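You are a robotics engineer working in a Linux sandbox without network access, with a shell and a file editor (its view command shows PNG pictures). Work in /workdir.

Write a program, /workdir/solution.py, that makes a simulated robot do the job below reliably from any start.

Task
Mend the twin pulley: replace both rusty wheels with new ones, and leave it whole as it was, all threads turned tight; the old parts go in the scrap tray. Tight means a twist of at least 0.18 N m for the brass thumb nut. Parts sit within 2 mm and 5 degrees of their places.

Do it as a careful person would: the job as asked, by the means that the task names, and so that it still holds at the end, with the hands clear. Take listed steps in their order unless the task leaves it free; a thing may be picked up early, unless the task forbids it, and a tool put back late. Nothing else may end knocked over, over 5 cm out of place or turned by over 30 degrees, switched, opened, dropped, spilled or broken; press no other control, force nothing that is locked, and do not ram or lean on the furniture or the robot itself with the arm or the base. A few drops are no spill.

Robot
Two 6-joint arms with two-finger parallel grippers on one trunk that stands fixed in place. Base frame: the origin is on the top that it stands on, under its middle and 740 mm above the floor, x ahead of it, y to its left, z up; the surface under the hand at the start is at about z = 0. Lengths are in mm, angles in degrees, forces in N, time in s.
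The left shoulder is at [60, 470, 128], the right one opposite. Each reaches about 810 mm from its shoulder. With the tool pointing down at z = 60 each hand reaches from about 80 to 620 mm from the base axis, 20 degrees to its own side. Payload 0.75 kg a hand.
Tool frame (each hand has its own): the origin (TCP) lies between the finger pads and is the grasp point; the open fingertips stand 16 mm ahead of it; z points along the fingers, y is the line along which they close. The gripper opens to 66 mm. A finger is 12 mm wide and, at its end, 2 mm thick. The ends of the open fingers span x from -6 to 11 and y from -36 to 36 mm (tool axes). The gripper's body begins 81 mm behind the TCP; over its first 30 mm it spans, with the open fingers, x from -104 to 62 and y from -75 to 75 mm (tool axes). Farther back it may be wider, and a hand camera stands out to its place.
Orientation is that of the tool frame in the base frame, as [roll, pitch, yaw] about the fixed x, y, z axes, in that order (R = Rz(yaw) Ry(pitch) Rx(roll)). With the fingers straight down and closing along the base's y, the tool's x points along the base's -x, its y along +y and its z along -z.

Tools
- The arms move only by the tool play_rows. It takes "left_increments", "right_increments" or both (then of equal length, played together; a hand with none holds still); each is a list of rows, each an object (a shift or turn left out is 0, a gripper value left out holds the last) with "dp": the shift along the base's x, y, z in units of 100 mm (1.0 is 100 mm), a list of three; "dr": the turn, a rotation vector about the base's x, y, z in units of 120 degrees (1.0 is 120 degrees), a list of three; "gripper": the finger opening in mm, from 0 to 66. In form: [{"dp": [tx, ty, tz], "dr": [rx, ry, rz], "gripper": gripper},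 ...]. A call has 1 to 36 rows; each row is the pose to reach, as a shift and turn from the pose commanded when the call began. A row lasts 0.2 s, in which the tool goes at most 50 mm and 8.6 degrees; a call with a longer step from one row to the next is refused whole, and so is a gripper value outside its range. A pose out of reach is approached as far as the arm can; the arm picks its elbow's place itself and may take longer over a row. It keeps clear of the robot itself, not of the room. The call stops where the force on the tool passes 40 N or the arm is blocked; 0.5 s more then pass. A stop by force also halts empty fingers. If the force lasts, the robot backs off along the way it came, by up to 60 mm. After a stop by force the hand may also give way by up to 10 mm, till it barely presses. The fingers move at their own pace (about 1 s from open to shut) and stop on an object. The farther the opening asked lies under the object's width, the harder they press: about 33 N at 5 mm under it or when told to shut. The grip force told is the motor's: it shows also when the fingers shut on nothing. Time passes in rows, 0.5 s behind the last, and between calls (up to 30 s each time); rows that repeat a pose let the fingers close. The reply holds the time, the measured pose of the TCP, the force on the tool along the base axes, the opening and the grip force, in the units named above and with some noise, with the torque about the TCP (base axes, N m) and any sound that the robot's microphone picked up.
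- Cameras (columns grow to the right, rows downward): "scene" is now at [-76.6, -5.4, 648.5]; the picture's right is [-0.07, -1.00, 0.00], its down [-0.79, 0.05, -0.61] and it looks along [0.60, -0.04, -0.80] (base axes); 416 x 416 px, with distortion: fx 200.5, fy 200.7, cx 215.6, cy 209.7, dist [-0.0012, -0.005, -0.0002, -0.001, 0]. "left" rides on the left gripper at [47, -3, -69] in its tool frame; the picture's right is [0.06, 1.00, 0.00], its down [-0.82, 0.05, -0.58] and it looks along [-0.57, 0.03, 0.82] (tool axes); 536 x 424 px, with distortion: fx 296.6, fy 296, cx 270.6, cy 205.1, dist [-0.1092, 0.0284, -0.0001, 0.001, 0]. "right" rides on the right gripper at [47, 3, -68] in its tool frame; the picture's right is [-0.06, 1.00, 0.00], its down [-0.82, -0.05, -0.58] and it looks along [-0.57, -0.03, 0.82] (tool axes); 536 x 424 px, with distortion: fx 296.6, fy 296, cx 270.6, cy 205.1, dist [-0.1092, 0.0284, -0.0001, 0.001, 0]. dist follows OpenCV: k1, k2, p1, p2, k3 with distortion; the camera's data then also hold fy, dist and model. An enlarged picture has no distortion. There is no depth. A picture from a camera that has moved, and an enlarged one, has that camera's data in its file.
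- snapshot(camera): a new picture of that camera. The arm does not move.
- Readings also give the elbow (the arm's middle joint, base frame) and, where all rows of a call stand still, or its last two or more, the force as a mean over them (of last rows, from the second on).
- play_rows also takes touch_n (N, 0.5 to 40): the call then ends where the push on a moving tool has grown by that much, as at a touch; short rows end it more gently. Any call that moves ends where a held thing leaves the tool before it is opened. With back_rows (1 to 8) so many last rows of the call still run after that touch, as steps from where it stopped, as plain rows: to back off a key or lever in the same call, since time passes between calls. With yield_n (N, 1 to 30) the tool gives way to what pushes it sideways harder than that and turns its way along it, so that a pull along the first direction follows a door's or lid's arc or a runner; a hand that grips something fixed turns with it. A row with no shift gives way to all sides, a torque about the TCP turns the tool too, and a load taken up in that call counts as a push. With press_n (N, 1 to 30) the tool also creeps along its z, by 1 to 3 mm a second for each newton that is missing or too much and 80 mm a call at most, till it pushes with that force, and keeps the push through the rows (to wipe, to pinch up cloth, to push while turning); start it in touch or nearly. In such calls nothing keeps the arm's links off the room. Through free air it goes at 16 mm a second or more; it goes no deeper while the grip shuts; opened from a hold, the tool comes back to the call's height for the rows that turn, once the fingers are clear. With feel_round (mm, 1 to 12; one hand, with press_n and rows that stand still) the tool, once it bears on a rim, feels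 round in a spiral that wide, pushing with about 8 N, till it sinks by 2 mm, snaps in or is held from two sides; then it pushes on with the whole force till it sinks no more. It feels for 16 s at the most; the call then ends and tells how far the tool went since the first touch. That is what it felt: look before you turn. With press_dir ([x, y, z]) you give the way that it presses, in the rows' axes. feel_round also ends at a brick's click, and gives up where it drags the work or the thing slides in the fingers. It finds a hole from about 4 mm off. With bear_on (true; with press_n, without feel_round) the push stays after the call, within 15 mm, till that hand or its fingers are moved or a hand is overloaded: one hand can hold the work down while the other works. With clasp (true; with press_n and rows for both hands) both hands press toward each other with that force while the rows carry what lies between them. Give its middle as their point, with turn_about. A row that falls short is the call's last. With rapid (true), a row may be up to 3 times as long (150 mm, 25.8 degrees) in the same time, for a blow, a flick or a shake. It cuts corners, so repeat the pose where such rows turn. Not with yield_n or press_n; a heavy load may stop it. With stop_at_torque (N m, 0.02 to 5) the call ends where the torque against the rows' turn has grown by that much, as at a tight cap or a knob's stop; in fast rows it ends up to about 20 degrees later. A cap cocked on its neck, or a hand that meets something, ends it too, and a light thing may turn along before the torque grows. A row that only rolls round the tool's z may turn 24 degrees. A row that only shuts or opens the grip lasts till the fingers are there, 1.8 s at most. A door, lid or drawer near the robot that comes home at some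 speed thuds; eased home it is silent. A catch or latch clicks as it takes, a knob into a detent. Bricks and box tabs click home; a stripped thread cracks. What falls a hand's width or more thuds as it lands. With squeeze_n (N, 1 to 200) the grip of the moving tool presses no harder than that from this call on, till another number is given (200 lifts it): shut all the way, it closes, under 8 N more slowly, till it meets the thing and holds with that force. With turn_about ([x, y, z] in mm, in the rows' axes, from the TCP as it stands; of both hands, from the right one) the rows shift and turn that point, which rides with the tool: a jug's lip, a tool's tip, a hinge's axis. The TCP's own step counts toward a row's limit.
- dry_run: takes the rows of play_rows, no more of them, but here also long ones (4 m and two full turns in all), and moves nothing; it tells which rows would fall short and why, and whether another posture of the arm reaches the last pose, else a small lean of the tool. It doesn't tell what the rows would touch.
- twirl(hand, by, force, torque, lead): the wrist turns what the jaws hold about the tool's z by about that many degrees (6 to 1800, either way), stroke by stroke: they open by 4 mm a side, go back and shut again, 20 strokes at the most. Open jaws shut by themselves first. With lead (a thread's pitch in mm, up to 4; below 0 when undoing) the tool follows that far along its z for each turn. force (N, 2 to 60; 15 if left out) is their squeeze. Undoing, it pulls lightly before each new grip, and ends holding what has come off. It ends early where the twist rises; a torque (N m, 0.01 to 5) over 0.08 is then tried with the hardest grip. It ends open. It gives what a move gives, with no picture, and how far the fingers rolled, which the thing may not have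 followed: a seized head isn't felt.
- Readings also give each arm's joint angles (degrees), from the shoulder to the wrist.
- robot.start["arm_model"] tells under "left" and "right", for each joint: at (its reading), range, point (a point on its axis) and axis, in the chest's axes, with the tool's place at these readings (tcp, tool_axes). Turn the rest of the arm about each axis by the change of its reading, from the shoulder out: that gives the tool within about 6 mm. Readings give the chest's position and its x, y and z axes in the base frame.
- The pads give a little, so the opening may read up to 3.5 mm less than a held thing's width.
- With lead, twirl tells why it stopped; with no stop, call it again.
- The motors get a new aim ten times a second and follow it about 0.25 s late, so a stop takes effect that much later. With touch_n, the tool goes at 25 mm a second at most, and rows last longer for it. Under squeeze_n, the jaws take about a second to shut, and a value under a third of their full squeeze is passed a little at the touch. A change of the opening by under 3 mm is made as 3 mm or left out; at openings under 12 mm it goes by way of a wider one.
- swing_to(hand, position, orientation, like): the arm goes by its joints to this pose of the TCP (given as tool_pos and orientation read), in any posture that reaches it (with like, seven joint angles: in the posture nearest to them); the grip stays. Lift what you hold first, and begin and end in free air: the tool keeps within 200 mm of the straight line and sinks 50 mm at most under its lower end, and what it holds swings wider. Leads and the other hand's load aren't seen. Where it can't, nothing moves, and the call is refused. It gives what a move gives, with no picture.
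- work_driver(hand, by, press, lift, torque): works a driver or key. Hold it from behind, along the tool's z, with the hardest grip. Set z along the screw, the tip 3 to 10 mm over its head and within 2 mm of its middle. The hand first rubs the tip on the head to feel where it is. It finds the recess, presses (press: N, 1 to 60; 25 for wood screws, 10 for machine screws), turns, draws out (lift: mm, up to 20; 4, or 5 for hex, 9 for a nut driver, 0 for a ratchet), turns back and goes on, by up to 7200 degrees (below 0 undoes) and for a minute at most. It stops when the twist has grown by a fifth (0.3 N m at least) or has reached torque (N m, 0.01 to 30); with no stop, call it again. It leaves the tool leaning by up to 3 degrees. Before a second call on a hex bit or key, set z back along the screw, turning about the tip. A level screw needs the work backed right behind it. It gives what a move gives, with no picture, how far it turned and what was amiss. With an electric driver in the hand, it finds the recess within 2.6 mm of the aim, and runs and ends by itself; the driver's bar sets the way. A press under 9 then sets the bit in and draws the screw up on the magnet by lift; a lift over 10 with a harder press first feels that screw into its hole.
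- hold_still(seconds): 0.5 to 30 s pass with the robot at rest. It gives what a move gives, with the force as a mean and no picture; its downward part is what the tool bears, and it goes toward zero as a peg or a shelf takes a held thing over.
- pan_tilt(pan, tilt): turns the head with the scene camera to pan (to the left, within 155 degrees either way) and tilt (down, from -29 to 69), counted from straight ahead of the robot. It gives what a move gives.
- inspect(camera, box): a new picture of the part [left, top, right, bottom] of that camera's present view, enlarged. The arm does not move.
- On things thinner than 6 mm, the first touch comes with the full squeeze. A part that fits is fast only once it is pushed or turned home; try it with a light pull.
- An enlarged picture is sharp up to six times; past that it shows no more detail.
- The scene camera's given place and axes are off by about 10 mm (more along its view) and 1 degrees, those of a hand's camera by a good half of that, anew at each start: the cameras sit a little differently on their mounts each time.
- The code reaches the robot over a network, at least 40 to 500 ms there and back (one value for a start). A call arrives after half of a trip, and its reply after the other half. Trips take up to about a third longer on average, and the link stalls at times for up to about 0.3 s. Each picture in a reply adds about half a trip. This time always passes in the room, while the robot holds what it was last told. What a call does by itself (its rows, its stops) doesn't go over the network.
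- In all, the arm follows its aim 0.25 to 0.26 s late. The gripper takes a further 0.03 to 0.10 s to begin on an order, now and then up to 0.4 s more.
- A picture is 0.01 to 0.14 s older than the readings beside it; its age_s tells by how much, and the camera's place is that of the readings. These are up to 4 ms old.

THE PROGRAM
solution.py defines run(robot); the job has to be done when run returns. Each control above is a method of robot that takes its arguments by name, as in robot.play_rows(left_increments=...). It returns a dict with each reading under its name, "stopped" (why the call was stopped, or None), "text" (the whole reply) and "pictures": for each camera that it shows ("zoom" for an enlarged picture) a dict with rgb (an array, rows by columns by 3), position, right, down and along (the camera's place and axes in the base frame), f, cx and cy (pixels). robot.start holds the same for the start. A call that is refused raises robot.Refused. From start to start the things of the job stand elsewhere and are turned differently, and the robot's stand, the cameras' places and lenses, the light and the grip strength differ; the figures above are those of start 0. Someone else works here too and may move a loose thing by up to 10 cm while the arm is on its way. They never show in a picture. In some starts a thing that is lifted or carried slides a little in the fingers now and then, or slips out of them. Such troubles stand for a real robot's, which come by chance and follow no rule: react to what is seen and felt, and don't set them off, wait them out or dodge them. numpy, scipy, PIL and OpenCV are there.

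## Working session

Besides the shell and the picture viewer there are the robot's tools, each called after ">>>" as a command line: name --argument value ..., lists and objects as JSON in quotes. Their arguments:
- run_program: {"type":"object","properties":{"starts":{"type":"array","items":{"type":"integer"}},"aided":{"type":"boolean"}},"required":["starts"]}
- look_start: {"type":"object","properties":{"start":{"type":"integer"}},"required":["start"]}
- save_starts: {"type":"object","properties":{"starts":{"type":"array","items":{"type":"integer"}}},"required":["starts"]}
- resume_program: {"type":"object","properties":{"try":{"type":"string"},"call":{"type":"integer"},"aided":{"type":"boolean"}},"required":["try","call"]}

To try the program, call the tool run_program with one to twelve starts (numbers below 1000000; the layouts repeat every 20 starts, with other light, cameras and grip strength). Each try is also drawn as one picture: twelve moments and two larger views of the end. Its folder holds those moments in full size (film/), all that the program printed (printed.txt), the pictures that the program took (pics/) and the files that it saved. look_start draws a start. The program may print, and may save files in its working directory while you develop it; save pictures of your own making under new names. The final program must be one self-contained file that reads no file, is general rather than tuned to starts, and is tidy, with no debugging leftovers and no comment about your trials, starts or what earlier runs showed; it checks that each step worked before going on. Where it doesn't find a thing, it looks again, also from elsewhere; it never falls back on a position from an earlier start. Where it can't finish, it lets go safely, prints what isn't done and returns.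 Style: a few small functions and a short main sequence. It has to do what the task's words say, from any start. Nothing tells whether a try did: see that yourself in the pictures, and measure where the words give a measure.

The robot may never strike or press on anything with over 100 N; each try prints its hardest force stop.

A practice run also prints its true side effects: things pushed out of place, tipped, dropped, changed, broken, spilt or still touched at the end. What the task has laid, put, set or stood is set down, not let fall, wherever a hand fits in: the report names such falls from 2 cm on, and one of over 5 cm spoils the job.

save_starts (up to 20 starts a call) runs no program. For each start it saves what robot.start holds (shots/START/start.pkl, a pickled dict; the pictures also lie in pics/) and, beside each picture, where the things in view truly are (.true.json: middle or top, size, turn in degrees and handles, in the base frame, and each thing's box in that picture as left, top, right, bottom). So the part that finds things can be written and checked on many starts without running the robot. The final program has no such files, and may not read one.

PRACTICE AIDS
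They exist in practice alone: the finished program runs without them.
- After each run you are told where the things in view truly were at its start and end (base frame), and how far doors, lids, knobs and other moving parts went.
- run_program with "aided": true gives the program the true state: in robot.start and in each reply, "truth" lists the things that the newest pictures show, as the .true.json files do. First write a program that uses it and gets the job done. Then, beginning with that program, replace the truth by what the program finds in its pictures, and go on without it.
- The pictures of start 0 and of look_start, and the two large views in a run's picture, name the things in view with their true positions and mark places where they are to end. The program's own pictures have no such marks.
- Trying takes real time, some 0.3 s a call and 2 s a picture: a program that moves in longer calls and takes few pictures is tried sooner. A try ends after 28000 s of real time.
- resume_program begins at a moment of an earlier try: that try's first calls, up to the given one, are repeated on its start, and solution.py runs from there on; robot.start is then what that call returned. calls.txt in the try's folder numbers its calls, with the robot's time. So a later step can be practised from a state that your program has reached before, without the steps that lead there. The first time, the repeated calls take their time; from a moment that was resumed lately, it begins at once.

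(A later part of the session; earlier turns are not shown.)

```bash
cd /workdir; cat src/d_bench.py
```

```text
# ---------------------------------------------------------------- the bench and what lies on it

PANS, LEANS, MAST_RADIUS = (0, -20, 20), (-42, 38), 35.0
WRIST = (0, 0, -200)
BODY = [(x, side * y, -81) for x, y in ((-104, 30), (-70, 50), (-35, 75), (35, 75), (62, 30)) for side in (-1, 1)]


@dataclass(eq=False)
class Part:
    """A thing to handle.  Its place is the middle of its underside; seat is that point in the pulley's frame.
    Its state is seated, held, loose, scrapped, lost, or fallen (found again, and perhaps leaning on something).
    Setbacks counts the troubles with it since it was last taken."""
    name: str
    shape: Shape
    seat: tuple = None
    red: bool = False
    place: np.ndarray = None
    state: str = "loose"
    setbacks: int = 0

    @property
    def opening(self):
        return min(WIDE_OPEN, self.shape.size[1] + (11 if self.state == "fallen" else 17))

    @property
    def middle(self):
        return apply(self.place, (0, 0, self.shape.size[2] / 2))

    @property
    def elusive(self):
        """Whether a search for it has to make do with a poor match."""
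        return self.setbacks > 1

    @property
    def lean(self):
        """How far the hand leans to take it: that turns a part over that lies face down in the open."""
        return LEANS[1] if self.state == "loose" and self.place[2, 2] < -0.5 else 0

    def squared(self, facing):
        """Its pose once fingers that face this way have shut on it."""
        return self.shape.posed(self.middle, facing, pitch_of(self.place, facing))

    def grasp(self, facing):
        """The tool's pose for holding it in the middle of the pads; the cover is held clear of a brass tab."""
        seated = self.state == "seated"
        along, ahead, depth = {COVER: (-25, 0, 2), COLLAR: (0, 3.7, 2), NUT: (0, 2 if seated else 3, 2.5),
                               WHEEL: (0, 3, 1 if seated else 4), TRAY: (0, 0, 0)}[self.shape]
        spot = apply(self.squared(facing), (along, 0, self.shape.size[2] / 2))
        return upright(spot, facing) @ pose(turn=spin([0, self.lean, 0])) @ pointing_down((ahead, 0, TIP - depth - tilt_of(self.place) / 25))

    def lookout(self, facing):
        """The tool's pose at travelling height from which the hand camera sees all of it."""
        lost = self.state == "lost"
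        ahead, height = min(-20 * lost, 20 - self.shape.size[0] / 2), HOVER + 25 * (lost or self.shape is TRAY)
        return upright((*self.place[:2, 3], 0), facing) @ pointing_down((ahead, 0, height))

    def doubts(self, guess):
        """How far from a guess a look may find it: the doubt, span, turns, scales and tries of a search."""
        yaws, turn = ((0,), 0.1) if self.shape.round else (range(-15, 16, 5), 15)
        if on_edge(guess):
            return (3, 10, 10, 12, 2, 0.1), 35, [(yaw, 0, 0) for yaw in (-12, 0, 12)], (1,), 3
        if self.state != "lost":
            doubt = (25, 25, 10, 8, 8, turn) if self.state == "fallen" else (25, 25, 5, 1, 1, turn)
            return doubt, 70, [(0, 0, yaw) for yaw in yaws], (0.95, 1, 1.05), 3
        leans = [(0, 0)] + [(by * np.cos(way), by * np.sin(way)) for by in (15, 32) for way in np.arange(6) * np.pi / 3]
        turns = [(*lean, 2.5 * yaw) for lean in leans for yaw in yaws]
        return (60, 60, 30, 15, 15, 3 * turn), 100, turns, (1, 0.91, 0.82, 0.74), 16


class Bench:
    """What is known of the table: the pulley, the tray, the parts, and where there is room."""

    def __init__(self, robot):
        self.robot, self.parts = robot, []
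        self.room_high = norm(Plan.GRID * np.where(Plan.GRID[..., :1] < 0, (0, 1), 1), axis=-1) - MAST_RADIUS
        self.hands = [Hand(robot, name, self.room_high) for name in ("left", "right")]
        self.pulley = self.tray = self.room_low = self.first_plan = None
        self.scene_error = np.eye(4)

    def rest(self, but=None):
        """Take the hands up and aside."""
        for hand in self.hands:
            home = pointing_down((280, hand.side * 430, 270))
            if hand is not but and norm(hand.tool[:3, 3] - home[:3, 3]) > 50:
                hand.rise()
                hand.move(home)

    def seat(self, part, yaw=90):
        return self.pulley @ upright(part.seat, yaw)

    def travel(self, hand, goal, opening=None):
        """Take one hand to a pose over the table, with the other out of its way."""
        self.rest(but=hand)
        hand.rise()
        hand.move(goal, opening=None if hand.part else opening)

    def survey(self, pan=0):
        """A map of the table from enlarged pictures of the scene camera."""
        self.rest()
        self.robot.pan_tilt(pan=pan, tilt=58)
        size = np.tile(self.robot.start["pictures"]["scene"]["rgb"].shape[1::-1], 2)
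        boxes = [np.array([u, v, u + 0.34, v + 0.31]) * size for u in (0, 0.33, 0.66) for v in (0.33, 0.63)]
        views = [View(self.robot.inspect(camera="scene", box=[int(n) for n in box])["pictures"]["zoom"]) for box in boxes]
        for view in views:
            view.T = inv(self.scene_error) @ view.T
        return Plan(views)

    def overlook(self, hand, xy):
        """A map of the table round a point, from high above it with a hand's camera."""
        shoulder, out = (*(hand.shoulder + hand.shift[:2]), 0), np.clip(hand.distance(xy) - 50, 220, 450)
        self.travel(hand, upright(shoulder, hand.bearing(xy)) @ pointing_down((out, 0, 270)), WIDE_OPEN)
        return Plan([hand.look()])

    def map_room(self, plan):
        """Distances to all else on the table, for the fingers, and to tall things, for the gripper's body."""
        def distance_to(mask):
            outside, inside = (cv2.distanceTransform(np.uint8(m), cv2.DIST_L2, 5) for m in (mask == 0, mask != 0))
            return (outside - inside) * Plan.CELL

        apart = self.gap(Plan.GRID) > 22
        other = np.uint8(((plan.filled > 0.5) | ~plan.seen) & apart)
        self.room_low = distance_to(cv2.morphologyEx(other, cv2.MORPH_OPEN, np.ones((3, 3), np.uint8)))
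        tall = (self.room_low < -30) | np.any([hand.distance(Plan.GRID) < 70 for hand in self.hands], axis=0)
        self.room_high[:] = np.minimum(self.room_high, distance_to(tall))
        self.first_plan, plan.seen = plan, plan.seen & apart

    def gap(self, xy, but=None, level=0.0):
        """How far these points lie from what the pulley, the tray and the parts have above that level."""
        things = [part for part in (self.tray, *self.parts) if part and part is not but and part.state not in ("held", "lost")]
        return np.min([FRAME.gap(self.pulley, xy, level)] + [part.shape.gap(part.place, xy, level) for part in things], axis=0)

    def unexplained(self, but=None):
        """For the cells of a map: 0 where a hand reaches and no other known thing lies, else -1."""
        in_reach = np.any([hand.reaches(Plan.GRID, 25) for hand in self.hands], axis=0)
        return -1.0 * ((self.gap(Plan.GRID, but) < 5) | (self.room_high < 50) | ~in_reach)

    def in_tray(self, part):
        return TRAY.gap(self.tray.place, part.middle[:2]) < -15

    def room(self, tool, opening, part):
        """How far the points round the fingers lie from all but this part, with the tool at that pose.
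        To take a thing from the tray they have to be inside its walls."""
        points = apply(tool, finger_hull(opening))
        xy, z = points[:, :2], points[:, 2]
        room = np.minimum(self.room_low[Plan.cells(xy)], self.gap(xy, part, z + 4))
        return np.where(self.in_tray(part) & (z < 32), np.minimum(room, -5 - TRAY.gap(self.tray.place, xy)), room)

    def ease(self, hand, tool, opening, part):
        """How well a tool pose suits a hand: in reach, with room for the fingers and the body, the wrist unrolled."""
        room, body, wrist = self.room(tool, opening, part).clip(-20, 20), apply(tool, BODY), apply(tool, WRIST)[:2]
        above = np.minimum(self.room_high[Plan.cells(body[:, :2])], self.gap(body[:, :2], part, body[:, 2] - 15)).clip(-10, 25)
        roll = abs(wrapped(yaw_of(tool) + 180 - hand.bearing(tool[:2, 3])))
        strain = roll / 30 + max(0, roll - 140) + max(0, 200 - hand.distance(wrist)) / 3 + 200 * (not hand.reaches(wrist, 15))
        return 1.5 * room.min() + room.mean() + above.min() + above.mean() - strain

    def facing(self, hand, part):
        """The way for the hand to face at a part with the most ease, and with its pads square to the part."""
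        def merit(yaw):
            grasp = part.grasp(yaw)
            return self.ease(hand, grasp, part.opening, part) - 60 * abs(part.place[:3, 2] @ grasp[:3, 1])

        bearing = hand.bearing(part.place[:2, 3])
        if part.lean:
            return bearing + 90 * hand.side
        if part.state == "seated":
            return yaw_of(self.pulley) + min((-90, 90), key=lambda yaw: abs(wrapped(yaw_of(self.pulley) + yaw - bearing)))
        return max(np.arange(0, 360, 10) if part.shape.round else yaw_of(part.place) + np.array([0, 180]), key=merit)

    def free_spot(self, part, hands, radius):
        """A clear place on the mat near the pulley, in reach of these hands and, if it can be, of no other."""
        xy = Plan.GRID
        merit = (np.minimum(self.room_low, self.gap(xy, but=part)) - radius).clip(None, 42) + 0.4 * self.room_high.clip(0, 100 + radius)
        merit -= 0.03 * norm(xy - self.pulley[:2, 3], axis=-1) + (30 - xy[..., 0]).clip(0)
        for hand in self.hands:
            far = hand.distance(xy)
            if hand in hands:
                merit -= 3 * (far - REACH + 12).clip(0) + 0.03 * (far - 470).clip(0) + (230 - far).clip(0)
            else:
                merit -= 0.15 * (REACH + 60 - far).clip(0, 80)
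        return xy[np.unravel_index(merit.argmax(), merit.shape)]

    def hand_for(self, *points):
        """The hand that best reaches all these points of the table, else the first of them."""
        def stretch(hand):
            if all(hand.reaches(xy) for xy in points):
                return max(hand.distance(xy) for xy in points)
            return 1000 + hand.distance(points[0]) + 1000 * (not hand.reaches(points[0], 25))
        return min(self.hands, key=stretch)

    def blockers(self, hand, view, *but):
        """The parts that may hide edges from a hand's camera, as shapes with their poses in its frame."""
        seated = [(part.shape, inv(view.T) @ part.place) for part in self.parts
                  if part.state == "seated" and part not in (*but, hand.part)]
        return seated + ([(hand.part.shape, inv(hand.mount) @ hand.held)] if hand.part else [])

    def sight(self, hand, doubted=None):
        """Find where the hand truly is from how its camera sees the pulley, with its cover if that is surely in place."""
        covers = [part for part in self.parts if part.shape is COVER and part.state == "seated"
                  and part not in (doubted, hand.part) and part.place[2, 3] < part.seat[2] + 1]
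        shape, doubt = COVERED_FRAME if covers else FRAME, (8, 8, 8, 2.5, 2.5, 2.5)
        for _ in range(2):
            view = hand.look()
            blockers, turns = self.blockers(hand, view, *covers), [(0, 0, yaw) for yaw in (-4, 0, 4)]
            T, agree = view.search(shape, inv(view.T) @ self.pulley, doubt, 80, turns, (0.94, 1, 1.06), blockers=blockers)[0]
            if agree < 0.85:
                T, agree = view.fit(shape, T, doubt, blockers)
            trace('frame', view, shape, T, agree, self.pulley @ inv(T), view.T)  #D
            if agree > 0.55:
                hand.correct(self.pulley @ inv(T))
                view.T = hand.tool @ hand.mount
                return view
        raise Trouble(f"the {hand.name} camera does not make out the pulley")

    def sight_from_afar(self, hand):
        """Like sight, for a hand that may be a long way from where it is thought to be."""
        xy = self.pulley[:2, 3]
        near = -1.0 * (norm(Plan.GRID - xy, axis=-1) > 120)
        for seen in self.overlook(hand, xy).find(FRAME, yaw=yaw_of(self.pulley), bonus=near)[:1]:
            hand.shift[:2] += xy - seen[:2, 3]
            say('afar', xy - seen[:2, 3], yaw_of(seen))  #D
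        self.sight(hand)

    def guesses(self, view, part):
        """Poses that a part may have at about its place: one that fell may be on its edge, the nut also face down."""
        shape, xy = part.shape, part.place[:2, 3]
        guesses = [] if part.state == "lost" else [part.place]
        if part.state == "lost" or on_edge(part.place):
            guesses.append(upright((*xy, 0), yaw_of(part.place)))
        if part.state != "loose" and shape is NUT:
            guesses.append(guesses[-1] @ pose((0, 0, shape.size[2]), spin([0, 180, 0])))
        if part.state == "lost" and shape.round:
            bonus = self.unexplained(but=part) - (norm(Plan.GRID - xy, axis=-1) > 80) - 0.15
            treads = Plan([view], level=0.85 * shape.size[0]).find(shape.tread(), part.red, bonus=bonus)
            guesses += [shape.resting(T[:3, 3], yaw_of(T) + 90, 90) for T in treads[:1]]
        return guesses

    def plausible(self, part, guess, seen):
        """Whether the part can lie there: not in the air or the table, and not where its twin is."""
        higher, steeper = {"lost": (75, 60), "fallen": (16, 25), "loose": (16, 8)}[part.state]
        offs = [(seen - twin.place)[:3, 3] for twin in self.parts
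                if twin.shape is part.shape and twin is not part and twin.state not in ("held", "lost")]
        middle = apply(seen, (0, 0, part.shape.size[2] / 2))
        under = middle[2] - part.shape.half_height(seen)
        borne = under < 16 or self.gap(middle[:2], part, under - 14) < part.shape.size[0] / 2
        return borne and -16 < (seen - guess)[2, 3] < higher and tilt_of(inv(guess) @ seen) < steeper and all(
            norm(off[:2]) > part.shape.size[0] / 2 or off[2] > part.shape.size[2] + (-5 if part.elusive else 6) for off in offs)

    def spot(self, hand, part):
        """Look for a part that is off its seat at about its place; if it is there, learn just how it lies."""
        view, fits = hand.look(), []
        blockers = self.blockers(hand, view) + [(FRAME, inv(view.T) @ self.pulley)]
        NOTES.append(dict(call=len(SPY.log), what='setup', shape='FRAME', T=inv(view.T) @ self.pulley, agree=0, view=view.T, blind=np.packbits(view.blind), guess=part.place, state=part.state, name=part.name, parts=[(p.name, p.state, p.place) for p in self.parts]))  #D
        for guess in self.guesses(view, part):
            shape, wide = part.shape.looks(guess), (part.state == "lost" or on_edge(part.place)) and not on_edge(guess)
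            for T, agree in view.search(shape, inv(view.T) @ guess, *part.doubts(guess), blockers):
                sure = agree > (0.58 if part.elusive else 0.74) and view.faces(shape, T, blockers) if wide else agree > 0.55
                if sure and self.plausible(part, guess, view.T @ T):
                    fits.append((agree - tilt_of(view.T @ T) / 300 + 0.06 * (guess[2, 2] < -0.5), view.T @ T))
        if not fits: say('  ~ spot', part.name, part.state, 'nothing', *([SPY.true(part.name[-6:])] if part.state == 'fallen' else []))  #D
        if fits:
            seen = max(fits, key=lambda fit: fit[0])[1]
            trace('spot ' + part.name, view, part.shape, inv(view.T) @ seen, max(f[0] for f in fits) + tilt_of(seen) / 300, seen, part.place)  #D
            if part.state != "loose": say('   seen', seen[:3, 3], np.degrees(np.arccos(seen[2, 2].clip(-1, 1))), SPY.true(part.name[-6:]))  #D
            part.place, part.state = seen, "loose" if part.state == "loose" else "fallen"
            if part.state == "loose" or tilt_of(seen) < 5:
                part.place = part.shape.posed(part.middle, yaw_of(seen), 180 * (seen[2, 2] < 0))
        return bool(fits)

    def whereabouts(self, part, hand):
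        """Places where a part may be: where it was, then what a hand's camera and the scene camera show."""
        last = part.place
        yield last
        for make_plan in (lambda: self.overlook(hand, last[:2, 3]), self.survey, lambda: self.survey(pan=-20)):
            bonus = self.unexplained(but=part) - norm(Plan.GRID - last[:2, 3], axis=-1).clip(0, 300) / 2000
            yield from make_plan().find(part.shape, part.red, yaw_of(last), bonus)[:2]
        for y in (-70, 0, 70) if part.state == "lost" else ():
            yield upright(apply(self.pulley, (0, y, 0)), yaw_of(last))

    def strays(self, part):
        """The point of the table, if any, where something lies that was not there at first and is no known thing."""
        free = (self.gap(Plan.GRID, part) > 15) & (abs(Plan.GRID[..., 1]) < 385)
        novelty = self.survey().novelty(self.first_plan) * free
        return Plan.GRID[novelty >= max(0.35, novelty.max())][:1]

    def locate(self, part, choose_hand):
        """Bring a hand over a part that is off its seat, wherever it now lies; gives that hand.
        A lost part has to be seen twice."""
        last, state = part.place, part.state
        for part.place in self.whereabouts(part, choose_hand()):
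            for _ in range(2 if state == "lost" else 1):
                hand = choose_hand()
                if not hand.reaches(part.place[:2, 3], 25):
                    break
                self.travel(hand, part.lookout(self.facing(hand, part)), WIDE_OPEN if part.state == "lost" else part.opening)
                if not self.spot(hand, part):
                    break
            else:
                return hand
            part.state = state = "lost" if state == "fallen" else state
        part.place, part.state = last, "loose" if part is self.tray else "lost"
        raise Trouble(f"the {part.name} is nowhere to be seen")
```

```bash
cd /workdir; cat src/e_job.py
```

```text
# ---------------------------------------------------------------- getting one's bearings

def check_cameras(bench):
    """Take the hands up and aside, and find how their cameras sit."""
    for hand in bench.hands:
        hand.move(raised(hand.tool, max(0, 270 - hand.tool[2, 3])), opening=WIDE_OPEN)
    bench.rest()
    for hand in bench.hands:
        if not hand.calibrate():
            hand.roll(35)
            raise Trouble(f"the {hand.name} camera does not make out its fingers")


def find_pulley(bench, *parts):
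    """Find the pulley with the scene camera and both hands' cameras; their difference corrects the scene camera."""
    for pan in PANS:
        for bench.pulley in bench.survey(pan).find(FRAME)[:1]:
            for hand in bench.hands:
                bench.sight_from_afar(hand)
            bench.scene_error = pose((*np.mean([hand.shift[:2] for hand in bench.hands], axis=0), 0))
            bench.pulley, bench.parts = inv(bench.scene_error) @ bench.pulley, list(parts)
            for hand in bench.hands:
                hand.shift -= bench.scene_error[:3, 3]
            for part in parts:
                part.state, part.place = "seated", bench.seat(part)
            say('pulley', bench.pulley[:2, 3], yaw_of(bench.pulley), bench.scene_error[:2, 3], [(h.shift, h.bend[3:]) for h in bench.hands])  #D
            return
    raise Trouble("the pulley is not in sight")


def find_tray_and_spares(bench, *wheels):
    """Find the scrap tray and the two new wheels, and map the free room on the mat."""
    for pan in PANS:
        plan, bench.tray = bench.survey(pan), None
        for place in plan.find(TRAY, red=True, yaw=90)[:1]:
            bench.tray = Part("scrap tray", TRAY, red=True, place=place)
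            places = plan.find(WHEEL, bonus=bench.unexplained())
            say('survey', place[:2, 3], [w[:2, 3] for w in places])  #D
            if len(places) >= 2:
                for wheel, place in zip(wheels, sorted(places[:2], key=lambda T: T[1, 3])):
                    wheel.place = place
                bench.parts += wheels
                return bench.map_room(plan)
    raise Trouble("the tray and two new wheels are not all in sight")


def go_over(bench, hand, xy, facing, opening=None):
    """Bring the hand over a point of the pulley, and find where it truly is."""
    bench.travel(hand, pointing_down((*xy, HOVER), facing), opening)
    try:
        bench.sight(hand)
    except Trouble:
        bench.sight_from_afar(hand)
        raise


def measure(bench, hand, part):
    """Measure the height at which a part sits on its pin."""
    view = bench.sight(hand, doubted=part)
    blockers = bench.blockers(hand, view, part) + [(FRAME, inv(view.T) @ bench.pulley)]
    T, agree = view.search(part.shape, inv(view.T) @ part.place, (0.1, 0.1, 6, 1, 1, 1), 30, blockers=blockers)[0]
    trace('measure ' + part.name, view, part.shape, T, agree, view.T @ T, part.place)  #D
    off = (view.T @ T - part.place)[:3, 3]
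    if agree < 0.45 or norm(off[:2]) > 2:
        part.state, part.place = "lost", raised(part.place, -part.place[2, 3])
        raise Trouble(f"the {part.name} is not on its pin")
    part.place = raised(part.place, off[2])


# ---------------------------------------------------------------- handling

def grip(bench, hand, part, facing):
    """Lower the open fingers round a part close below them, and shut them on it."""
    def look():
        if part.state == "seated":
            bench.sight(hand)
        elif part.shape is NUT:
            bench.spot(hand, part)

    hand.line_up(lambda: part.grasp(facing), look, 6, 1.2 if part.shape is NUT else 1.8)
    hand.feel((hand.tool - part.grasp(facing))[2, 3])
    for _ in range(2):
        miss = (part.grasp(facing) - hand.tool)[:3, 3]
        if norm(miss[:2]) > 1 or miss[2] > 2:
            hand.nudge(miss[:2].clip(-4, 4), down=min(0, 1.5 - miss[2]), pressing=False)
    hand.take(part, facing)


def pick(bench, part, aim):
    """Take a part off its pin or from where it lies, with a hand that also reaches the point aim if one does."""
    def choose_hand():
        return bench.hand_for(part.place[:2, 3], aim)

    hand = choose_hand() if part.state == "seated" else bench.locate(part, choose_hand)
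    facing = bench.facing(hand, part)
    if part.state == "seated":
        go_over(bench, hand, part.grasp(facing)[:2, 3], facing, part.opening)
    else:
        hand.move(raised(part.grasp(facing), HOVER - part.grasp(facing)[2, 3]), opening=part.opening)
        hand.move(raised(part.grasp(facing), 26), pace=25 if part.state == "loose" else 12)
        if not bench.spot(hand, part):
            part.state = "lost"
            raise Trouble(f"the {part.name} is no longer under the hand")
    grip(bench, hand, part, facing)
    part.state, part.setbacks = "held", 0
    hand.rise(9 if part.place[2, 3] > 10 else None)
    return hand


def set_down(hand, spot, facing, state, leeway=9.0):
    """Set the held part down on a level surface, as nearly face up as the hand can lean; tells whether it touched
    within leeway of that spot.  A part that is left leaning tips onto its face or its edge."""
    part, pitch = hand.part, hand.pitch
    pitch -= np.clip(pitch, -LEANS[1], -LEANS[0]) * (abs(pitch) < 160)
    place = part.shape.resting(spot, facing, pitch)
    hand.carry(raised(place, HOVER - TIP - spot[2]))
    hand.look()
    touch = raised(place, max(0, spot[2] - apply(place @ inv(hand.held), (0, 0, TIP))[2]))
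    hand.carry(hand.above(touch, 22))
    hand.carry(hand.above(touch, 9), pace=8)
    hand.feel((hand.load - touch)[2, 3] + 12)
    say('set down', part.name, hand.load[:3, 3], touch[2, 3], pitch, tilt_of(hand.tool), hand.force)  #D
    clear = (hand.load - touch)[2, 3] < leeway + 25 * (part.state == "lost" or tilt_of(place) > 5)
    if clear:
        part.state = "lost" if part.state == "lost" else state if tilt_of(place) < 5 else "fallen"
        part.place = part.shape.resting((*hand.load[:2, 3], spot[2]), facing, 90 * round(pitch / 90 * 0.85))
        hand.release()
    hand.rise()
    return clear


def park(bench, hand, *other_hands):
    """Set the held part down on a free spot of the mat, in reach of the other hands as well.  To turn a part
    the hand needs more room, and leans to the side."""
    part, turning = hand.part, abs(hand.pitch) > 20
    for _ in range(3):
        xy = bench.free_spot(part, [hand, *other_hands], 80 if turning else part.shape.size[0] / 2)
        part.place = upright((*xy, 0), yaw_of(hand.load))
        if set_down(hand, (*xy, 0), hand.bearing(xy) + 90 * hand.side if turning else bench.facing(hand, part), "loose"):
            return
        bench.room_low = np.minimum(bench.room_low, norm(Plan.GRID - xy, axis=-1) - 40)
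    raise Trouble(f"there is no clear spot for the {part.name}")


def fetch(bench, part, aim):
    """Get a part face up into a hand that reaches the point aim, by way of the mat if need be; gives that hand."""
    for _ in range(8):
        hand = pick(bench, part, aim)
        if hand.reaches(aim, 5) and abs(hand.pitch) < 7:
            return hand
        park(bench, hand, bench.hand_for(aim))
    raise Trouble(f"no hand can bring the {part.name} to its place")


def enter(bench, hand, goal, depth):
    """Press the part lightly on the pin's top and slide it about until its hole has sunk by depth over the pin."""
    hand.nudge(down=(hand.load - goal)[2, 3] + 4)
    for attempt in range(9):
        bench.sight(hand)
        off = (hand.load - goal)[:3, 3]
        say('enter', off, hand.force)  #D
        if off[2] < -depth:
            return True
        aside = 0.25 * max(0, attempt - 1) * np.array([np.cos(2.4 * attempt), np.sin(2.4 * attempt)])
        hand.nudge(aside - off[:2], down=1.5 * (attempt < 6 and hand.push < 5))
    return False


def thread(bench, hand, top, depth, facing):
    """Put the held part's hole over its pin, whose top is at that height; gives the part's pose on its seat."""
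    part = hand.part
    goal = upright((*bench.seat(part)[:2, 3], top), facing)
    go_over(bench, hand, (goal @ inv(hand.held))[:2, 3], facing)
    for _ in range(3):
        hand.line_up(lambda: goal, lambda: bench.sight(hand), 4, 1.0)
        if enter(bench, hand, goal, depth):
            return raised(goal, part.seat[2] - top)
        hand.move(raised(hand.tool, 12))
    raise Trouble(f"the {part.name} does not go onto its pin")


# ---------------------------------------------------------------- the steps for wheels, collars and cover

def set_aside(bench, part):
    """Lay a part on the mat, unless it already lies there."""
    if part.state != "loose":
        park(bench, pick(bench, part, part.place[:2, 3]))


def scrap(bench, wheel):
    """Lay an old wheel in a free half of the tray, the far one first."""
    if wheel.state != "scrapped":
        hand = fetch(bench, wheel, bench.tray.place[:2, 3])
        bench.locate(bench.tray, lambda: hand)
        halves = apply(bench.tray.place, [(x, 0, TRAY_FLOOR) for x in (-40, 40)])
        spot = max(halves, key=lambda p: bench.gap(p[:2], level=p[2] + 1) + 0.05 * norm(p - bench.pulley[:3, 3]))
        if not set_down(hand, spot, bench.facing(hand, bench.tray), "scrapped", leeway=18):
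            raise Trouble(f"the {wheel.name} does not reach the tray's floor")


def put_on(bench, part):
    """Slide a part down its pin, let go, and see that it sits on its seat."""
    hand = fetch(bench, part, bench.seat(part)[:2, 3])
    facing = bench.facing(hand, Part(part.name, part.shape, place=bench.seat(part), state="seated"))
    seat = thread(bench, hand, STUD_TOP if part.shape is COVER else PIN_TOP, 2.0, facing)
    for wiggle in (0, 1.5, -1.5, 0):
        hand.carry(raised(seat, 1) @ upright((0, 0, 0), wiggle), pace=5)
        hand.feel((hand.load - seat)[2, 3] + 1)
        bench.sight(hand)
        say('slid', (inv(seat) @ hand.load)[:3, 3], tilt_of(hand.load), hand.force)  #D
        if (hand.load - seat)[2, 3] < 3:
            break
    part.state, part.place = "seated", seat
    hand.release()
    hand.move(raised(hand.tool, 30))
    measure(bench, hand, part)
    if (part.place - seat)[2, 3] > 1.7:
        raise Trouble(f"the {part.name} does not sit on its seat")
    part.place = seat


# ---------------------------------------------------------------- the steps for the nut

STROKE, THREAD_END, TIGHT = 320.0, 64.5, 0.18


def wind_back(bench, hand, nut, way):
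    """Roll the open hand back over the nut for a stroke that way round, measure the nut's height and grip it."""
    facing = hand.bearing(nut.place[:2, 3]) - way * STROKE / 2
    hand.nudge(down=min(0, (hand.tool - nut.grasp(facing))[2, 3] - 7), pressing=False)
    hand.move(hand.above(nut.grasp(facing), 8), opening=nut.opening)
    measure(bench, hand, nut)
    say('nut height', nut.place[2, 3], SPY.true('nut'))  #D
    grip(bench, hand, nut, facing)


def comes_off(bench, hand):
    """Pull on the gripped nut, and see whether it leaves the stud."""
    hand.feel(-10, force=10)
    bench.sight(hand)
    say('pulled', hand.load[2, 3], hand.force)  #D
    if hand.load[2, 3] > THREAD_END + 2 and hand.grips:
        hand.part.state = "held"
        hand.rise()
        return True
    hand.part.state = "seated"
    hand.release()
    return False


def unscrew(bench, nut):
    """Turn the nut off stroke by stroke, and set it aside."""
    if nut.state != "seated":
        return set_aside(bench, nut)
    hand = bench.hand_for(nut.place[:2, 3])
    go_over(bench, hand, nut.place[:2, 3], yaw_of(bench.pulley), nut.opening)
    for _ in range(14):
        wind_back(bench, hand, nut, 1)
        hand.roll(STROKE)
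        if nut.place[2, 3] < THREAD_END - 3.5:
            hand.release()
        elif comes_off(bench, hand):
            return park(bench, hand)
    raise Trouble("the brass thumb nut does not come off")


def start_thread(bench, nut):
    """Set the nut on the stud, give it a first stroke and make sure that the thread has taken it."""
    xy = bench.pulley[:2, 3]
    hand = fetch(bench, nut, xy)
    thread(bench, hand, STUD_TOP, 1.2, hand.bearing(xy) + STROKE / 2)
    say('held', hand.held[:3, 3], tilt_of(hand.held), tilt_of(hand.tool))  #D
    hand.feel(3, force=4)
    hand.roll(-STROKE, pace=12)
    nut.place = upright((*xy, THREAD_END - 1))
    if comes_off(bench, hand):
        raise Trouble("the brass thumb nut does not take the thread")


def tighten(hand, idle):
    """Turn the gripped nut on in small steps until it is well tight or the fingers slip round it; gives the
    greatest twist beyond the idle twist of the wrist's friction."""
    turned, strained, best = 0, 0, 0.0
    while turned < STROKE and strained < 15 and best < 1.8 * TIGHT:
        step = 3 if hand.twist - idle > 0.08 or best > 0.15 or turned < 6 else 12
        hand.roll(-step, pace=6)
        turned, best = turned + step, max(best, hand.twist - idle)
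        strained += best > 0.15
        say('twist', turned, hand.twist - idle, hand.opening, [t['yaw'] for t in SPY.truth or [] if 'nut' in t['name']])  #D
    return best


def screw_on(bench, nut):
    """Put the nut on the stud, run it down and tighten it; a second grip has to find it tight as well."""
    if nut.state != "seated":
        start_thread(bench, nut)
    hand, idle, twists = bench.hand_for(nut.place[:2, 3]), [], []
    go_over(bench, hand, nut.place[:2, 3], yaw_of(bench.pulley), nut.opening)
    for _ in range(14):
        wind_back(bench, hand, nut, -1)
        if nut.place[2, 3] > nut.seat[2] + 2:
            hand.roll(-STROKE)
            idle.append(hand.twist)
        else:
            twists.append(tighten(hand, np.median(idle or 0.08)))
        hand.release()
        if len(twists) > 1 and min(twists[-2:]) > 1.3 * TIGHT:
            return print(f"the brass thumb nut is tightened with {twists[-1]:.2f} N m")
    raise Trouble("the brass thumb nut does not get tight")


# ---------------------------------------------------------------- trouble, and the job

def empty(bench, hand):
    """Put down what the hand holds, and take it up.  After a slip the fingers may have caught a pin instead."""
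    if hand.part and (hand.part.state == "seated" or hand.part.state == "lost"
                      and hand.tool[2, 3] < STUD_TOP + TIP and hand.feel(-8, force=12)):
        hand.release()
    hand.rise(9)
    if hand.part:
        park(bench, hand)


def draw_out(bench, hand, part):
    """Press the shut fingertips on a part in a tight spot, and draw it toward the open."""
    top = part.middle + (0, 0, part.shape.half_height(part.place) + TIP)
    ways = [spin([0, 0, yaw])[:2, 0] for yaw in range(0, 360, 15)]
    way = max(ways, key=lambda way: bench.gap(top[:2] + np.outer((6, 12, 24), way), part, part.middle[2] + 2).clip(None, 60).sum())
    poses = [pointing_down(top, hand.bearing(top[:2]) + roll) @ pose((-3.8, 0, 0)) for roll in range(-120, 121, 15)]
    goal = max(poses, key=lambda T: bench.room(T, 0, part).min())
    hand.move(raised(goal, HOVER - top[2]), opening=0)
    hand.move(hand.above(goal, 14), pace=12)
    hand.feel(24, force=4)
    say('draw', way, hand.tool[:3, 3], top, hand.force)  #D
    for _ in range(5):
        hand.nudge(6 * way, down=1.0 * (hand.push < 6))
        say('drawn', hand.tool[:3, 3], hand.force, SPY.true(part.name[-6:]))  #D
    hand.rise(12)
    part.state, part.place = "lost", upright((*(top[:2] + 30 * way), 0), yaw_of(part.place))


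def glean(bench, part):
    """Pinch a part that has rolled up against something, however it lies, and bring it into the open."""
    for xy in bench.strays(part):
        ahead = 3 + 7 * (part.setbacks % 3 - 1)
        poses = [upright((*xy, 14), yaw) @ pose(turn=spin([0, lean, 0])) @ pointing_down((ahead, 0, 0))
                 for yaw in range(0, 360, 10) for lean in range(-30, 31, 10)]
        hand, goal = max(product(bench.hands, poses), key=lambda way: bench.ease(*way, WIDE_OPEN, part) - tilt_of(way[1]) / 5)
        say('glean', xy, hand.name, yaw_of(goal) + 180, goal[:3, 2], bench.ease(hand, goal, WIDE_OPEN, part), SPY.true(part.name[-6:]))  #D
        bench.travel(hand, raised(goal, 90), WIDE_OPEN)
        hand.move(hand.above(goal, 35), pace=12)
        hand.feel(50)
        hand.play([np.zeros(6)], opening=0)
        say('pinched', hand.opening, hand.tool[:3, 3], hand.force)  #D
        part.state, part.place = "lost", upright((*xy, 0))
        if hand.opening > 5:
            hand.part, hand.width, hand.held = part, hand.opening, inv(pointing_down((3, 0, TIP)))
        empty(bench, hand)


def recover(bench, part):
    """Find a part that was lost, and get it to where the fingers fit round it.  It may be back on its own pin;
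    an old wheel that cannot be got out of the tray again stays there."""
    if part.elusive:
        glean(bench, part)
    for _ in range(3):
        hand = bench.locate(part, lambda: bench.hand_for(part.place[:2, 3]))
        off = (part.place - bench.seat(part))[:3, 3]
        if norm(off[:2]) < 5 and off[2] > -6 and part.place[2, 2] > 0.98:
            part.state, part.place = "seated", raised(bench.seat(part), max(0, off[2]))
        elif bench.in_tray(part):
            bench.locate(bench.tray, lambda: hand)
            part.state = "scrapped" if part.red and part.setbacks > 4 else part.state
        elif bench.room(part.grasp(bench.facing(hand, part)), part.opening, part).min() < 2 * part.setbacks - 4:
            draw_out(bench, hand, part)
        if part.state != "lost":
            break


def persist(bench, step, *parts):
    """Do a step; after trouble, empty the hands, find what fell and try again.  Tells whether it got done."""
    for attempt in range(9):
        try:
            for hand in bench.hands if attempt else ():
                empty(bench, hand)
            for part in bench.parts:
                if part.state == "lost" or part.state == "fallen" and part.setbacks:
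                    recover(bench, part)
            step(bench, *parts)
            return True
        except (Trouble, bench.robot.Refused) as trouble:
            print(trouble)
            for part in parts:
                part.setbacks += 1
            if 'nowhere' in str(trouble) and parts and parts[0].setbacks > 4: break  #D
    return False


def withdraw(bench):
    """Leave the hands empty and clear; a part that cannot be put away is lowered until it rests, and let go."""
    for hand in bench.hands:
        with suppress(Trouble, bench.robot.Refused):
            empty(bench, hand)
        with suppress(Trouble, bench.robot.Refused):
            if hand.part:
                hand.feel(hand.load[2, 3] + 10)
                hand.release()
    with suppress(Trouble, bench.robot.Refused):
        bench.rest()


def run(robot):
    bench = Bench(robot)
    nut, cover = Part("brass thumb nut", NUT, (0, 0, 57)), Part("cover plate", COVER, (0, 0, 49))
    collars = [Part("steel collar", COLLAR, (0, y, 40)) for y in (-PIN_Y, PIN_Y)]
    old_wheels = [Part("rusty wheel", WHEEL, (0, y, 28), red=True) for y in (-PIN_Y, PIN_Y)]
    new_wheels = [Part("new wheel", WHEEL, (0, y, 28)) for y in (-PIN_Y, PIN_Y)]

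    steps = [(check_cameras,), (find_pulley, nut, cover, *collars, *old_wheels), (find_tray_and_spares, *new_wheels)]
    steps += [(unscrew, nut)] + [(set_aside, part) for part in (cover, *collars)] + [(scrap, wheel) for wheel in old_wheels]
    steps += [(put_on, part) for part in (*new_wheels, *collars, cover)] + [(screw_on, nut)]
    while steps and persist(bench, *steps[0]):
        steps.pop(0)
    withdraw(bench)
    for step, *parts in steps:
        print("not done:", step.__name__.replace("_", " "), ", ".join(part.name for part in parts))
```

```bash
cd /workdir; cat dev/harness.py dev/x_tight.py dev/x_drop.py dev/brief.py; ls runs | tail -20
```

```text
# ======== development harness
import pickle as _pk, time as _time
np.set_printoptions(precision=1,suppress=True,linewidth=200)
class Spy:
    def __init__(s,robot):
        s._r=robot; s.start=robot.start; s.Refused=robot.Refused; s.log=[]; s.truth=robot.start.get('truth'); s.last=robot.start
    def __getattr__(s,name):
        def call(**k):
            r=getattr(s._r,name)(**k)
            e=dict(r); e['pictures']={c:{a:b for a,b in p.items() if a!='rgb'} for c,p in r.get('pictures',{}).items()}
            s.log.append((name,k,e)); s.truth=r.get('truth',s.truth)
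            if 't' in r: s.last=r
            for l in r['text'].split('\n'):
                if 'sound' in l or 'heard' in l: say('SOUND',l)
            return r
        return call
    def true(s,name): return [(t['centre'],t['tilt']) for t in s.truth or [] if name in t['name'] and 'centre' in t]
NOTES=[]; LINES=[]
_run=run
def run(robot):
    global SPY
    SPY=Spy(robot)
    try: _run(SPY)
    except Exception as e:
        import traceback; _print('CRASH',repr(e),[(f.name,f.lineno) for f in traceback.extract_tb(e.__traceback__)][2:])
    finally:
        _pk.dump(dict(start={k:v for k,v in robot.start.items() if k!='pictures'},log=SPY.log,notes=NOTES),open('log.pkl','wb'))
        open('say.txt','w').write('\n'.join(LINES)+'\n')
def say(*a): LINES.append(f'[{len(SPY.log)}] '+' '.join(f'{x:.2f}' if isinstance(x,float) else str(x) for x in a))
_print=print
def print(*a): say('PRINT',*a); _print(f'[{len(SPY.log)}]',*a)
def trace(what,view,shape,T,agree,new,old):
    d=inv(old)@new; name=[k for k,v in globals().items() if v is shape][0]
    NOTES.append(dict(call=len(SPY.log),what=what,shape=name,T=T,agree=agree,new=new,old=old))
    say('  ~',what,round(agree,2),d[:3,3],rotvec(d[:3,:3]))

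# artificial drops onto the pulley and into the tray, to practise the recovery
def print(*a):
    say('PRINT',*a)
    if 'not done' in str(a[0]) or 'tightened' in str(a[0]): _print(*a)
def toss(bench,part,xy,rng):
    hand=pick(bench,part,xy)
    hand.carry(upright((*xy,HOVER-TIP),yaw_of(hand.load)))
    hand.release(); hand.play([np.zeros(6)]*3)
    part.state,part.place='lost',upright((*hand.load[:2,3],0),yaw_of(hand.load))
_job=_run
def _run(robot):
    if round(float(robot.start['pictures']['scene']['position'][0]),1) in [-86.6, -75.5, -89.8]: return _job(robot)
    rng=np.random.default_rng(int(abs(robot.start['pictures']['scene']['position'][0])*1000))
    bench = Bench(robot)
    nut, cover = Part("brass thumb nut", NUT, (0, 0, 57)), Part("cover plate", COVER, (0, 0, 49))
    collars = [Part("steel collar", COLLAR, (0, y, 40)) for y in (-PIN_Y, PIN_Y)]
    old = [Part("rusty wheel", WHEEL, (0, y, 28), red=True) for y in (-PIN_Y, PIN_Y)]
    new = [Part("new wheel", WHEEL, (0, y, 28)) for y in (-PIN_Y, PIN_Y)]
    for s in [(check_cameras,), (find_pulley, nut, cover, *collars, *old), (find_tray_and_spares, *new),(unscrew,nut),(set_aside,cover)]:
        if not persist(bench,*s): return _print('FAIL early',s[0].__name__)
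    P=np.array([t['centre'] for t in robot.start['truth'] if 'nut' in t['name']][0]); P[2]=0
    def trial(part,xy,step):
        if not persist(bench,lambda b,p:toss(b,p,xy,rng),part): return False
        n=len(SPY.log); part.setbacks=1; bench.hands[0].robot.snapshot(camera='scene')
        where=[(list(map(int,(np.array(c)-P)@bench.pulley[:3,:3])),t) for c,t in SPY.true(part.name[-9:])]
        ok=persist(bench,step,part)
        gleans=sum(' glean ' in l and int(l[1:l.index(']')])>n for l in LINES)
        msgs=[l.split('PRINT the ')[-1][:42] for l in LINES if 'PRINT' in l and int(l[1:l.index(']')])>n]
        draws=sum(' draw ' in l and int(l[1:l.index(']')])>n for l in LINES)
        _print(n,len(SPY.log),part.name[-6:],'OK' if ok else 'FAIL',where,'d',draws,'g',gleans,'t',len(msgs),[m[-14:] for m in msgs][:2])
        if not ok: bench.parts.remove(part)
        return ok
    for part in collars+[nut]:
        for k in range(2 if part is not nut else 3):
            if not trial(part,apply(bench.pulley,(rng.choice([-42,42,42])+rng.uniform(-4,4),rng.uniform(-100,100),0))[:2],set_aside): break
    for part in old:
        trial(part,apply(bench.tray.place,(rng.uniform(-62,62),rng.uniform(-37,37),0))[:2],scrap)
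    withdraw(bench)

# artificial drops, to practise the recovery
_drive=Hand.drive; _rng=None
def drive(self,path,pressing=False,**options):
    global _rng
    if _rng is None: _rng=np.random.default_rng(int(abs(self.robot.start['pictures']['scene']['position'][0])*1000+abs(self.robot.start['pictures']['scene']['position'][1])*77))
    a,b=self.chain.forward(path[0])[0],self.chain.forward(path[-1])[0]
    if self.part and self.part.state=='held' and len(path)>=7 and (norm((a-b)[:2,3])>80 or b[2,3]-a[2,3]>35 and _rng.random()<.6) and getattr(self.part,'drops',0)<2 and _rng.random()<DROP*(1.6 if self.part.shape is NUT else 1):
        self.part.drops=getattr(self.part,'drops',0)+1
        SPY.drop=(int(_rng.integers(1,min(len(path),36)-2)),self.opening)
    _drive(self,path,pressing,**options)
Hand.drive=drive; DROP=0.3
_get=Spy.__getattr__
def _ga(s,name):
    if name=='drop': return None
    call=_get(s,name)
    if name!='play_rows' or not s.drop: return call
    def dropping(**k):
        (n,w),s.drop=s.drop,None
        key=[a for a in k if 'increments' in a][0]; rows=[dict(r) for r in k[key][:n+3]]
        rows[n]['gripper']=min(66,w+14); rows+=[dict(rows[-1],gripper=min(66,w+14))]*1+[dict(rows[-1],gripper=0)]; k[key]=rows[:36]
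        r=dict(call(**k)); r['stopped']='DROPPED on purpose'; return r
    return dropping
Spy.__getattr__=_ga
_persist=persist; GONE=[]; _said=[]
def print(*a):
    say('PRINT',*a)
    if 'slipped' not in str(a[0]): _print(f'[{len(SPY.log)}]',str(a[0])[:60],*a[1:])
def persist(bench,step,*parts):
    if len(SPY.log)>1500: return False
    if any(p in GONE for p in parts): return True
    if _persist(bench,step,*parts): return True
    lost=[p for p in bench.parts if p.state in('lost','fallen')]+[p for p in parts]
    print('GAVE UP',step.__name__,[p.name for p in lost]); GONE.extend(lost); bench.parts=[p for p in bench.parts if p not in lost or p.state=='seated']
    for p in lost: p.state='seated' if p.state=='seated' else 'scrapped'
    return step.__name__ in('set_aside','scrap','put_on') and not any(p.state=='seated' for p in lost) or step.__name__=='unscrew' and parts[0].state!='seated'
import sys,glob,re
f=glob.glob('/workdir/runs/'+sys.argv[1]+'*')[0]+'/say.txt'; lo,hi=int(sys.argv[2]),int(sys.argv[3]); allv=len(sys.argv)>4
for l in open(f):
    m=re.match(r'\[(\d+)\]',l)
    if not m or not lo<=int(m[1])<=hi: continue
    if '~ frame' in l and not allv and float(l.split()[3])>0.7: continue
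    if '~ held' in l and not allv and float(l.split()[3])>0.7: continue
    l=l.replace('; the commanded pose is now the measured one','').replace(' (the readings are from after the stop)','').replace('the force on the tool passed its limit','FORCE').replace('brass thumb ','')
    print(re.sub(r'\[ ','[',re.sub(r' +',' ',l.strip()))[:150])
020_start148
020_start149
020_start152
020_start154
021_start160
021_start161
021_start162
021_start163
021_start164
021_start165
021_start166
021_start167
022_start161
022_start165
022_start167
022_start168
022_start169
022_start170
022_start171
022_start172
```

```bash
cd /workdir; python3 dev/brief.py 022_start168 560 600 all | cut -c1-260 | head -90
```

```text
[564] take nut 28.90 [7.6 1.4 6.7] [-2.1 -0.3 5.7]
[565] stopped stopped in row 11 (right hand): the held thing left the tool []
[566] PRINT the nut slipped in the right hand
[569] ~ spot nut 0.83 [-3. -0.6 14.7] [0. -177.8 -3.3]
[569] seen [318.3 -404.2 14.7] 176.93 [([320.0, -405.0, 7.0], 180)]
[571] ~ spot nut 0.87 [0.1 0.7 0.3] [2. 1.2 0. ]
[571] seen [318.8 -404.2 14.4] 177.68 [([320.0, -405.0, 7.0], 180)]
[573] ~ spot nut 0.87 [0.2 -0.5 0.5] [-2.5 0.3 -0. ]
[573] seen [319. -404.2 13.9] 177.52 [([320.0, -405.0, 7.0], 180)]
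[576] ~ spot nut 0.92 [0.2 0.9 -1. ] [3.5 -0.6 0. ]
[576] seen [319.6 -403.9 15. ] 176.40 [([320.0, -405.0, 7.0], 180)]
[578] ~ spot nut 0.86 [-0. -1.5 1.7] [-2.9 1. -0. ]
[578] seen [320.6 -403.7 13.3] 176.92 [([320.0, -405.0, 7.0], 180)]
[578] line [2.8 0.5] 9.48 0.56
[580] ~ spot nut 0.86 [0. -0.3 -0.7] [3.5 -1.7 -0. ]
[580] seen [320. -403.9 14.1] 176.15 [([320.0, -405.0, 7.0], 180)]
[580] line [-0.2 -0.1] 4.80 0.43
[584] take nut 28.90 [2.4 0.1 6.1] [0.3 0.5 0.4]
[586] stopped stopped in row 10 (right hand): FORCE at 40 N []
[586] PRINT the right arm was stopped in row 10 (right hand): FORCE at 40 N
[589] ~ held 0.79 [-0.9 -0.1 0.4] [-0.3 2.8 0. ]
[596] felt 11.62 [-2.2 -0.7 8.7]
[597] set down nut [319.5 -402.5 13.7] 14.06 -179.76 3.24 [0. 0. 1.3]
```

```bash
cd /workdir; python3 dev/brief.py 022_start168 500 700 | cut -c1-200 | grep -v "~ spot\|seen\|line" | head -70; cat dev/raw.py; python3 dev/raw.py 022_start168 564 565 585 586
```

```text
[500] felt 11.57 [-2.3 -4.7 11.1]
[501] set down nut [344.2 -93.9 -0.4] 0.00 0.00 2.07 [-0.7 -1.3 1.2]
[516] take nut 28.90 [2.4 1.5 18.3] [-0.9 -1.4 1. ]
[534] felt 3.75 [-1.8 -3.7 11.2]
[538] take nut 28.90 [3. -0.5 10.7] [-0.6 1.5 3.6]
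[547] felt 12.14 [0.9 -0.8 5.9]
[548] set down nut [317.3 -402.5 14.1] 14.08 179.70 2.94 [-0.1 0.5 1.3]
[564] take nut 28.90 [7.6 1.4 6.7] [-2.1 -0.3 5.7]
[565] stopped stopped in row 11 (right hand): the held thing left the tool []
[566] PRINT the nut slipped in the right hand
[584] take nut 28.90 [2.4 0.1 6.1] [0.3 0.5 0.4]
[586] stopped stopped in row 10 (right hand): FORCE at 40 N []
[586] PRINT the right arm was stopped in row 10 (right hand): FORCE at 40 N
[596] felt 11.62 [-2.2 -0.7 8.7]
[597] set down nut [319.5 -402.5 13.7] 14.06 -179.76 3.24 [0. 0. 1.3]
[613] take nut 28.50 [6.8 1.2 6.6] [-4.4 -1.5 12.4]
[615] stopped None ["row 14 (row 14: the arm would meet the robot's body; short by 6.0 mm and 5.0 degrees)"]
[615] PRINT the right arm was unable to get there
[616] PRINT row 10 steps farther than a row can; nothing moved
[616] PRINT row 10 steps farther than a row can; nothing moved
[616] PRINT row 10 steps farther than a row can; nothing moved
[616] PRINT row 10 steps farther than a row can; nothing moved
[616] PRINT row 10 steps farther than a row can; nothing moved
[616] PRINT row 10 steps farther than a row can; nothing moved
[620] ~ held 0.47 [-1.8 -0. -1.3] [0.1 4.6 -0. ]
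[622] ~ held 0.40 [-4.9 -0.2 -0.2] [0. -1.1 0. ]
[624] ~ held 0.33 [-1.5 -0.2 -0.8] [-0.1 -0.9 -0. ]
[626] ~ held 0.30 [-11.1 0.1 0.8] [-0.2 -0. 0. ]
[628] ~ held 0.30 [-3.1 -0.3 -0.5] [-0.1 0.7 0. ]
[629] felt 7.77 [1. 13.4 21.8]
[633] take rusty wheel 26.50 [-9.1 -1.2 27.8] [2.9 18.5 16.1]
[635] PRINT the nut slipped in the right hand
[657] take rusty wheel 49.10 [1.7 -0.4 19. ] [1.2 -0.9 0.5]
[659] stopped None ['row 19 (row 19: the arm is stretched; short by 14.0 mm and 2.0 degrees)']
[659] PRINT the right arm was unable to get there
[661] ~ held 0.62 [0.9 -0. -1. ] [0.4 0.4 0. ]
[668] felt 10.86 [-2.8 -2. 8.7]
[669] set down rusty wheel [294.4 -260.7 -1.1] 0.00 0.00 0.17 [-2.6 -0.4 5.8]
[679] glean [333. -273.] right 160.00 [0. 0. -1.] 95.86 [([309.0, -249.0, 19.0], 0)]
[692] felt 17.83 [-1.1 -1.2 7.6]
[694] pinched 0.00 [325. -271.6 17.2] [-2.4 -1.8 2.7]
exec(open('/workdir/dev/lib.py').read())
np.set_printoptions(precision=1)
R=Run(sys.argv[1])
for a,b in zip(sys.argv[2::2],sys.argv[3::2]):
  for i in range(int(a),int(b)+1):
    n,k,r=R.log[i-1]
    if n!='play_rows': print(i,n,{a:b for a,b in k.items() if a!='camera'}, r.get('text','')[-0:0]); continue
    h='left' if 'left_increments' in k else 'right'; rows=k[h+'_increments']
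    print(i,h[0],len(rows),'dp',np.array(rows[-1]['dp'])*100,'dr',np.array(rows[-1]['dr'])*120,'g',rows[0].get('gripper',''),'->',r[h+'_tool_pos'],r[h+'_orientation'][:2],'F',r[h+'_force'],'Tz',r[h+'_ft_torque'][2],'w',r[h+'_grip_width'],(r['stopped'] or '')[:40])
  print()
564 r 1 dp [0. 0. 0.] dr [0. 0. 0.] g 0.0 -> [321.6, -413.4, 16.2] [-177.4, -38.6] F [-2.1, -0.3, 5.7] Tz 0.04 w 28.9 
565 r 18 dp [  2.8   0.4 103.9] dr [ 0.2 -1.1  0.2] g  -> [324.2, -413.5, 78.8] [-177.9, -38.6] F [0.1, -0.1, -1.0] Tz -0.03 w 0.0 stopped in row 11 (right hand): the held

585 r 17 dp [  4.4   1.3 100.2] dr [ 0.4 -1.4  0.1] g  -> [322.0, -404.8, 112.1] [179.1, 0.2] F [0.9, -0.4, -1.9] Tz 0.01 w 28.9 
586 r 16 dp [ 49.6 325.9 -86.9] dr [146.9  26.  -42.5] g  -> [308.6, -297.0, 99.0] [-112.9, -71.6] F [-0.6, 0.0, 5.4] Tz 0.18 w 28.9 stopped in row 10 (right hand): the forc
```

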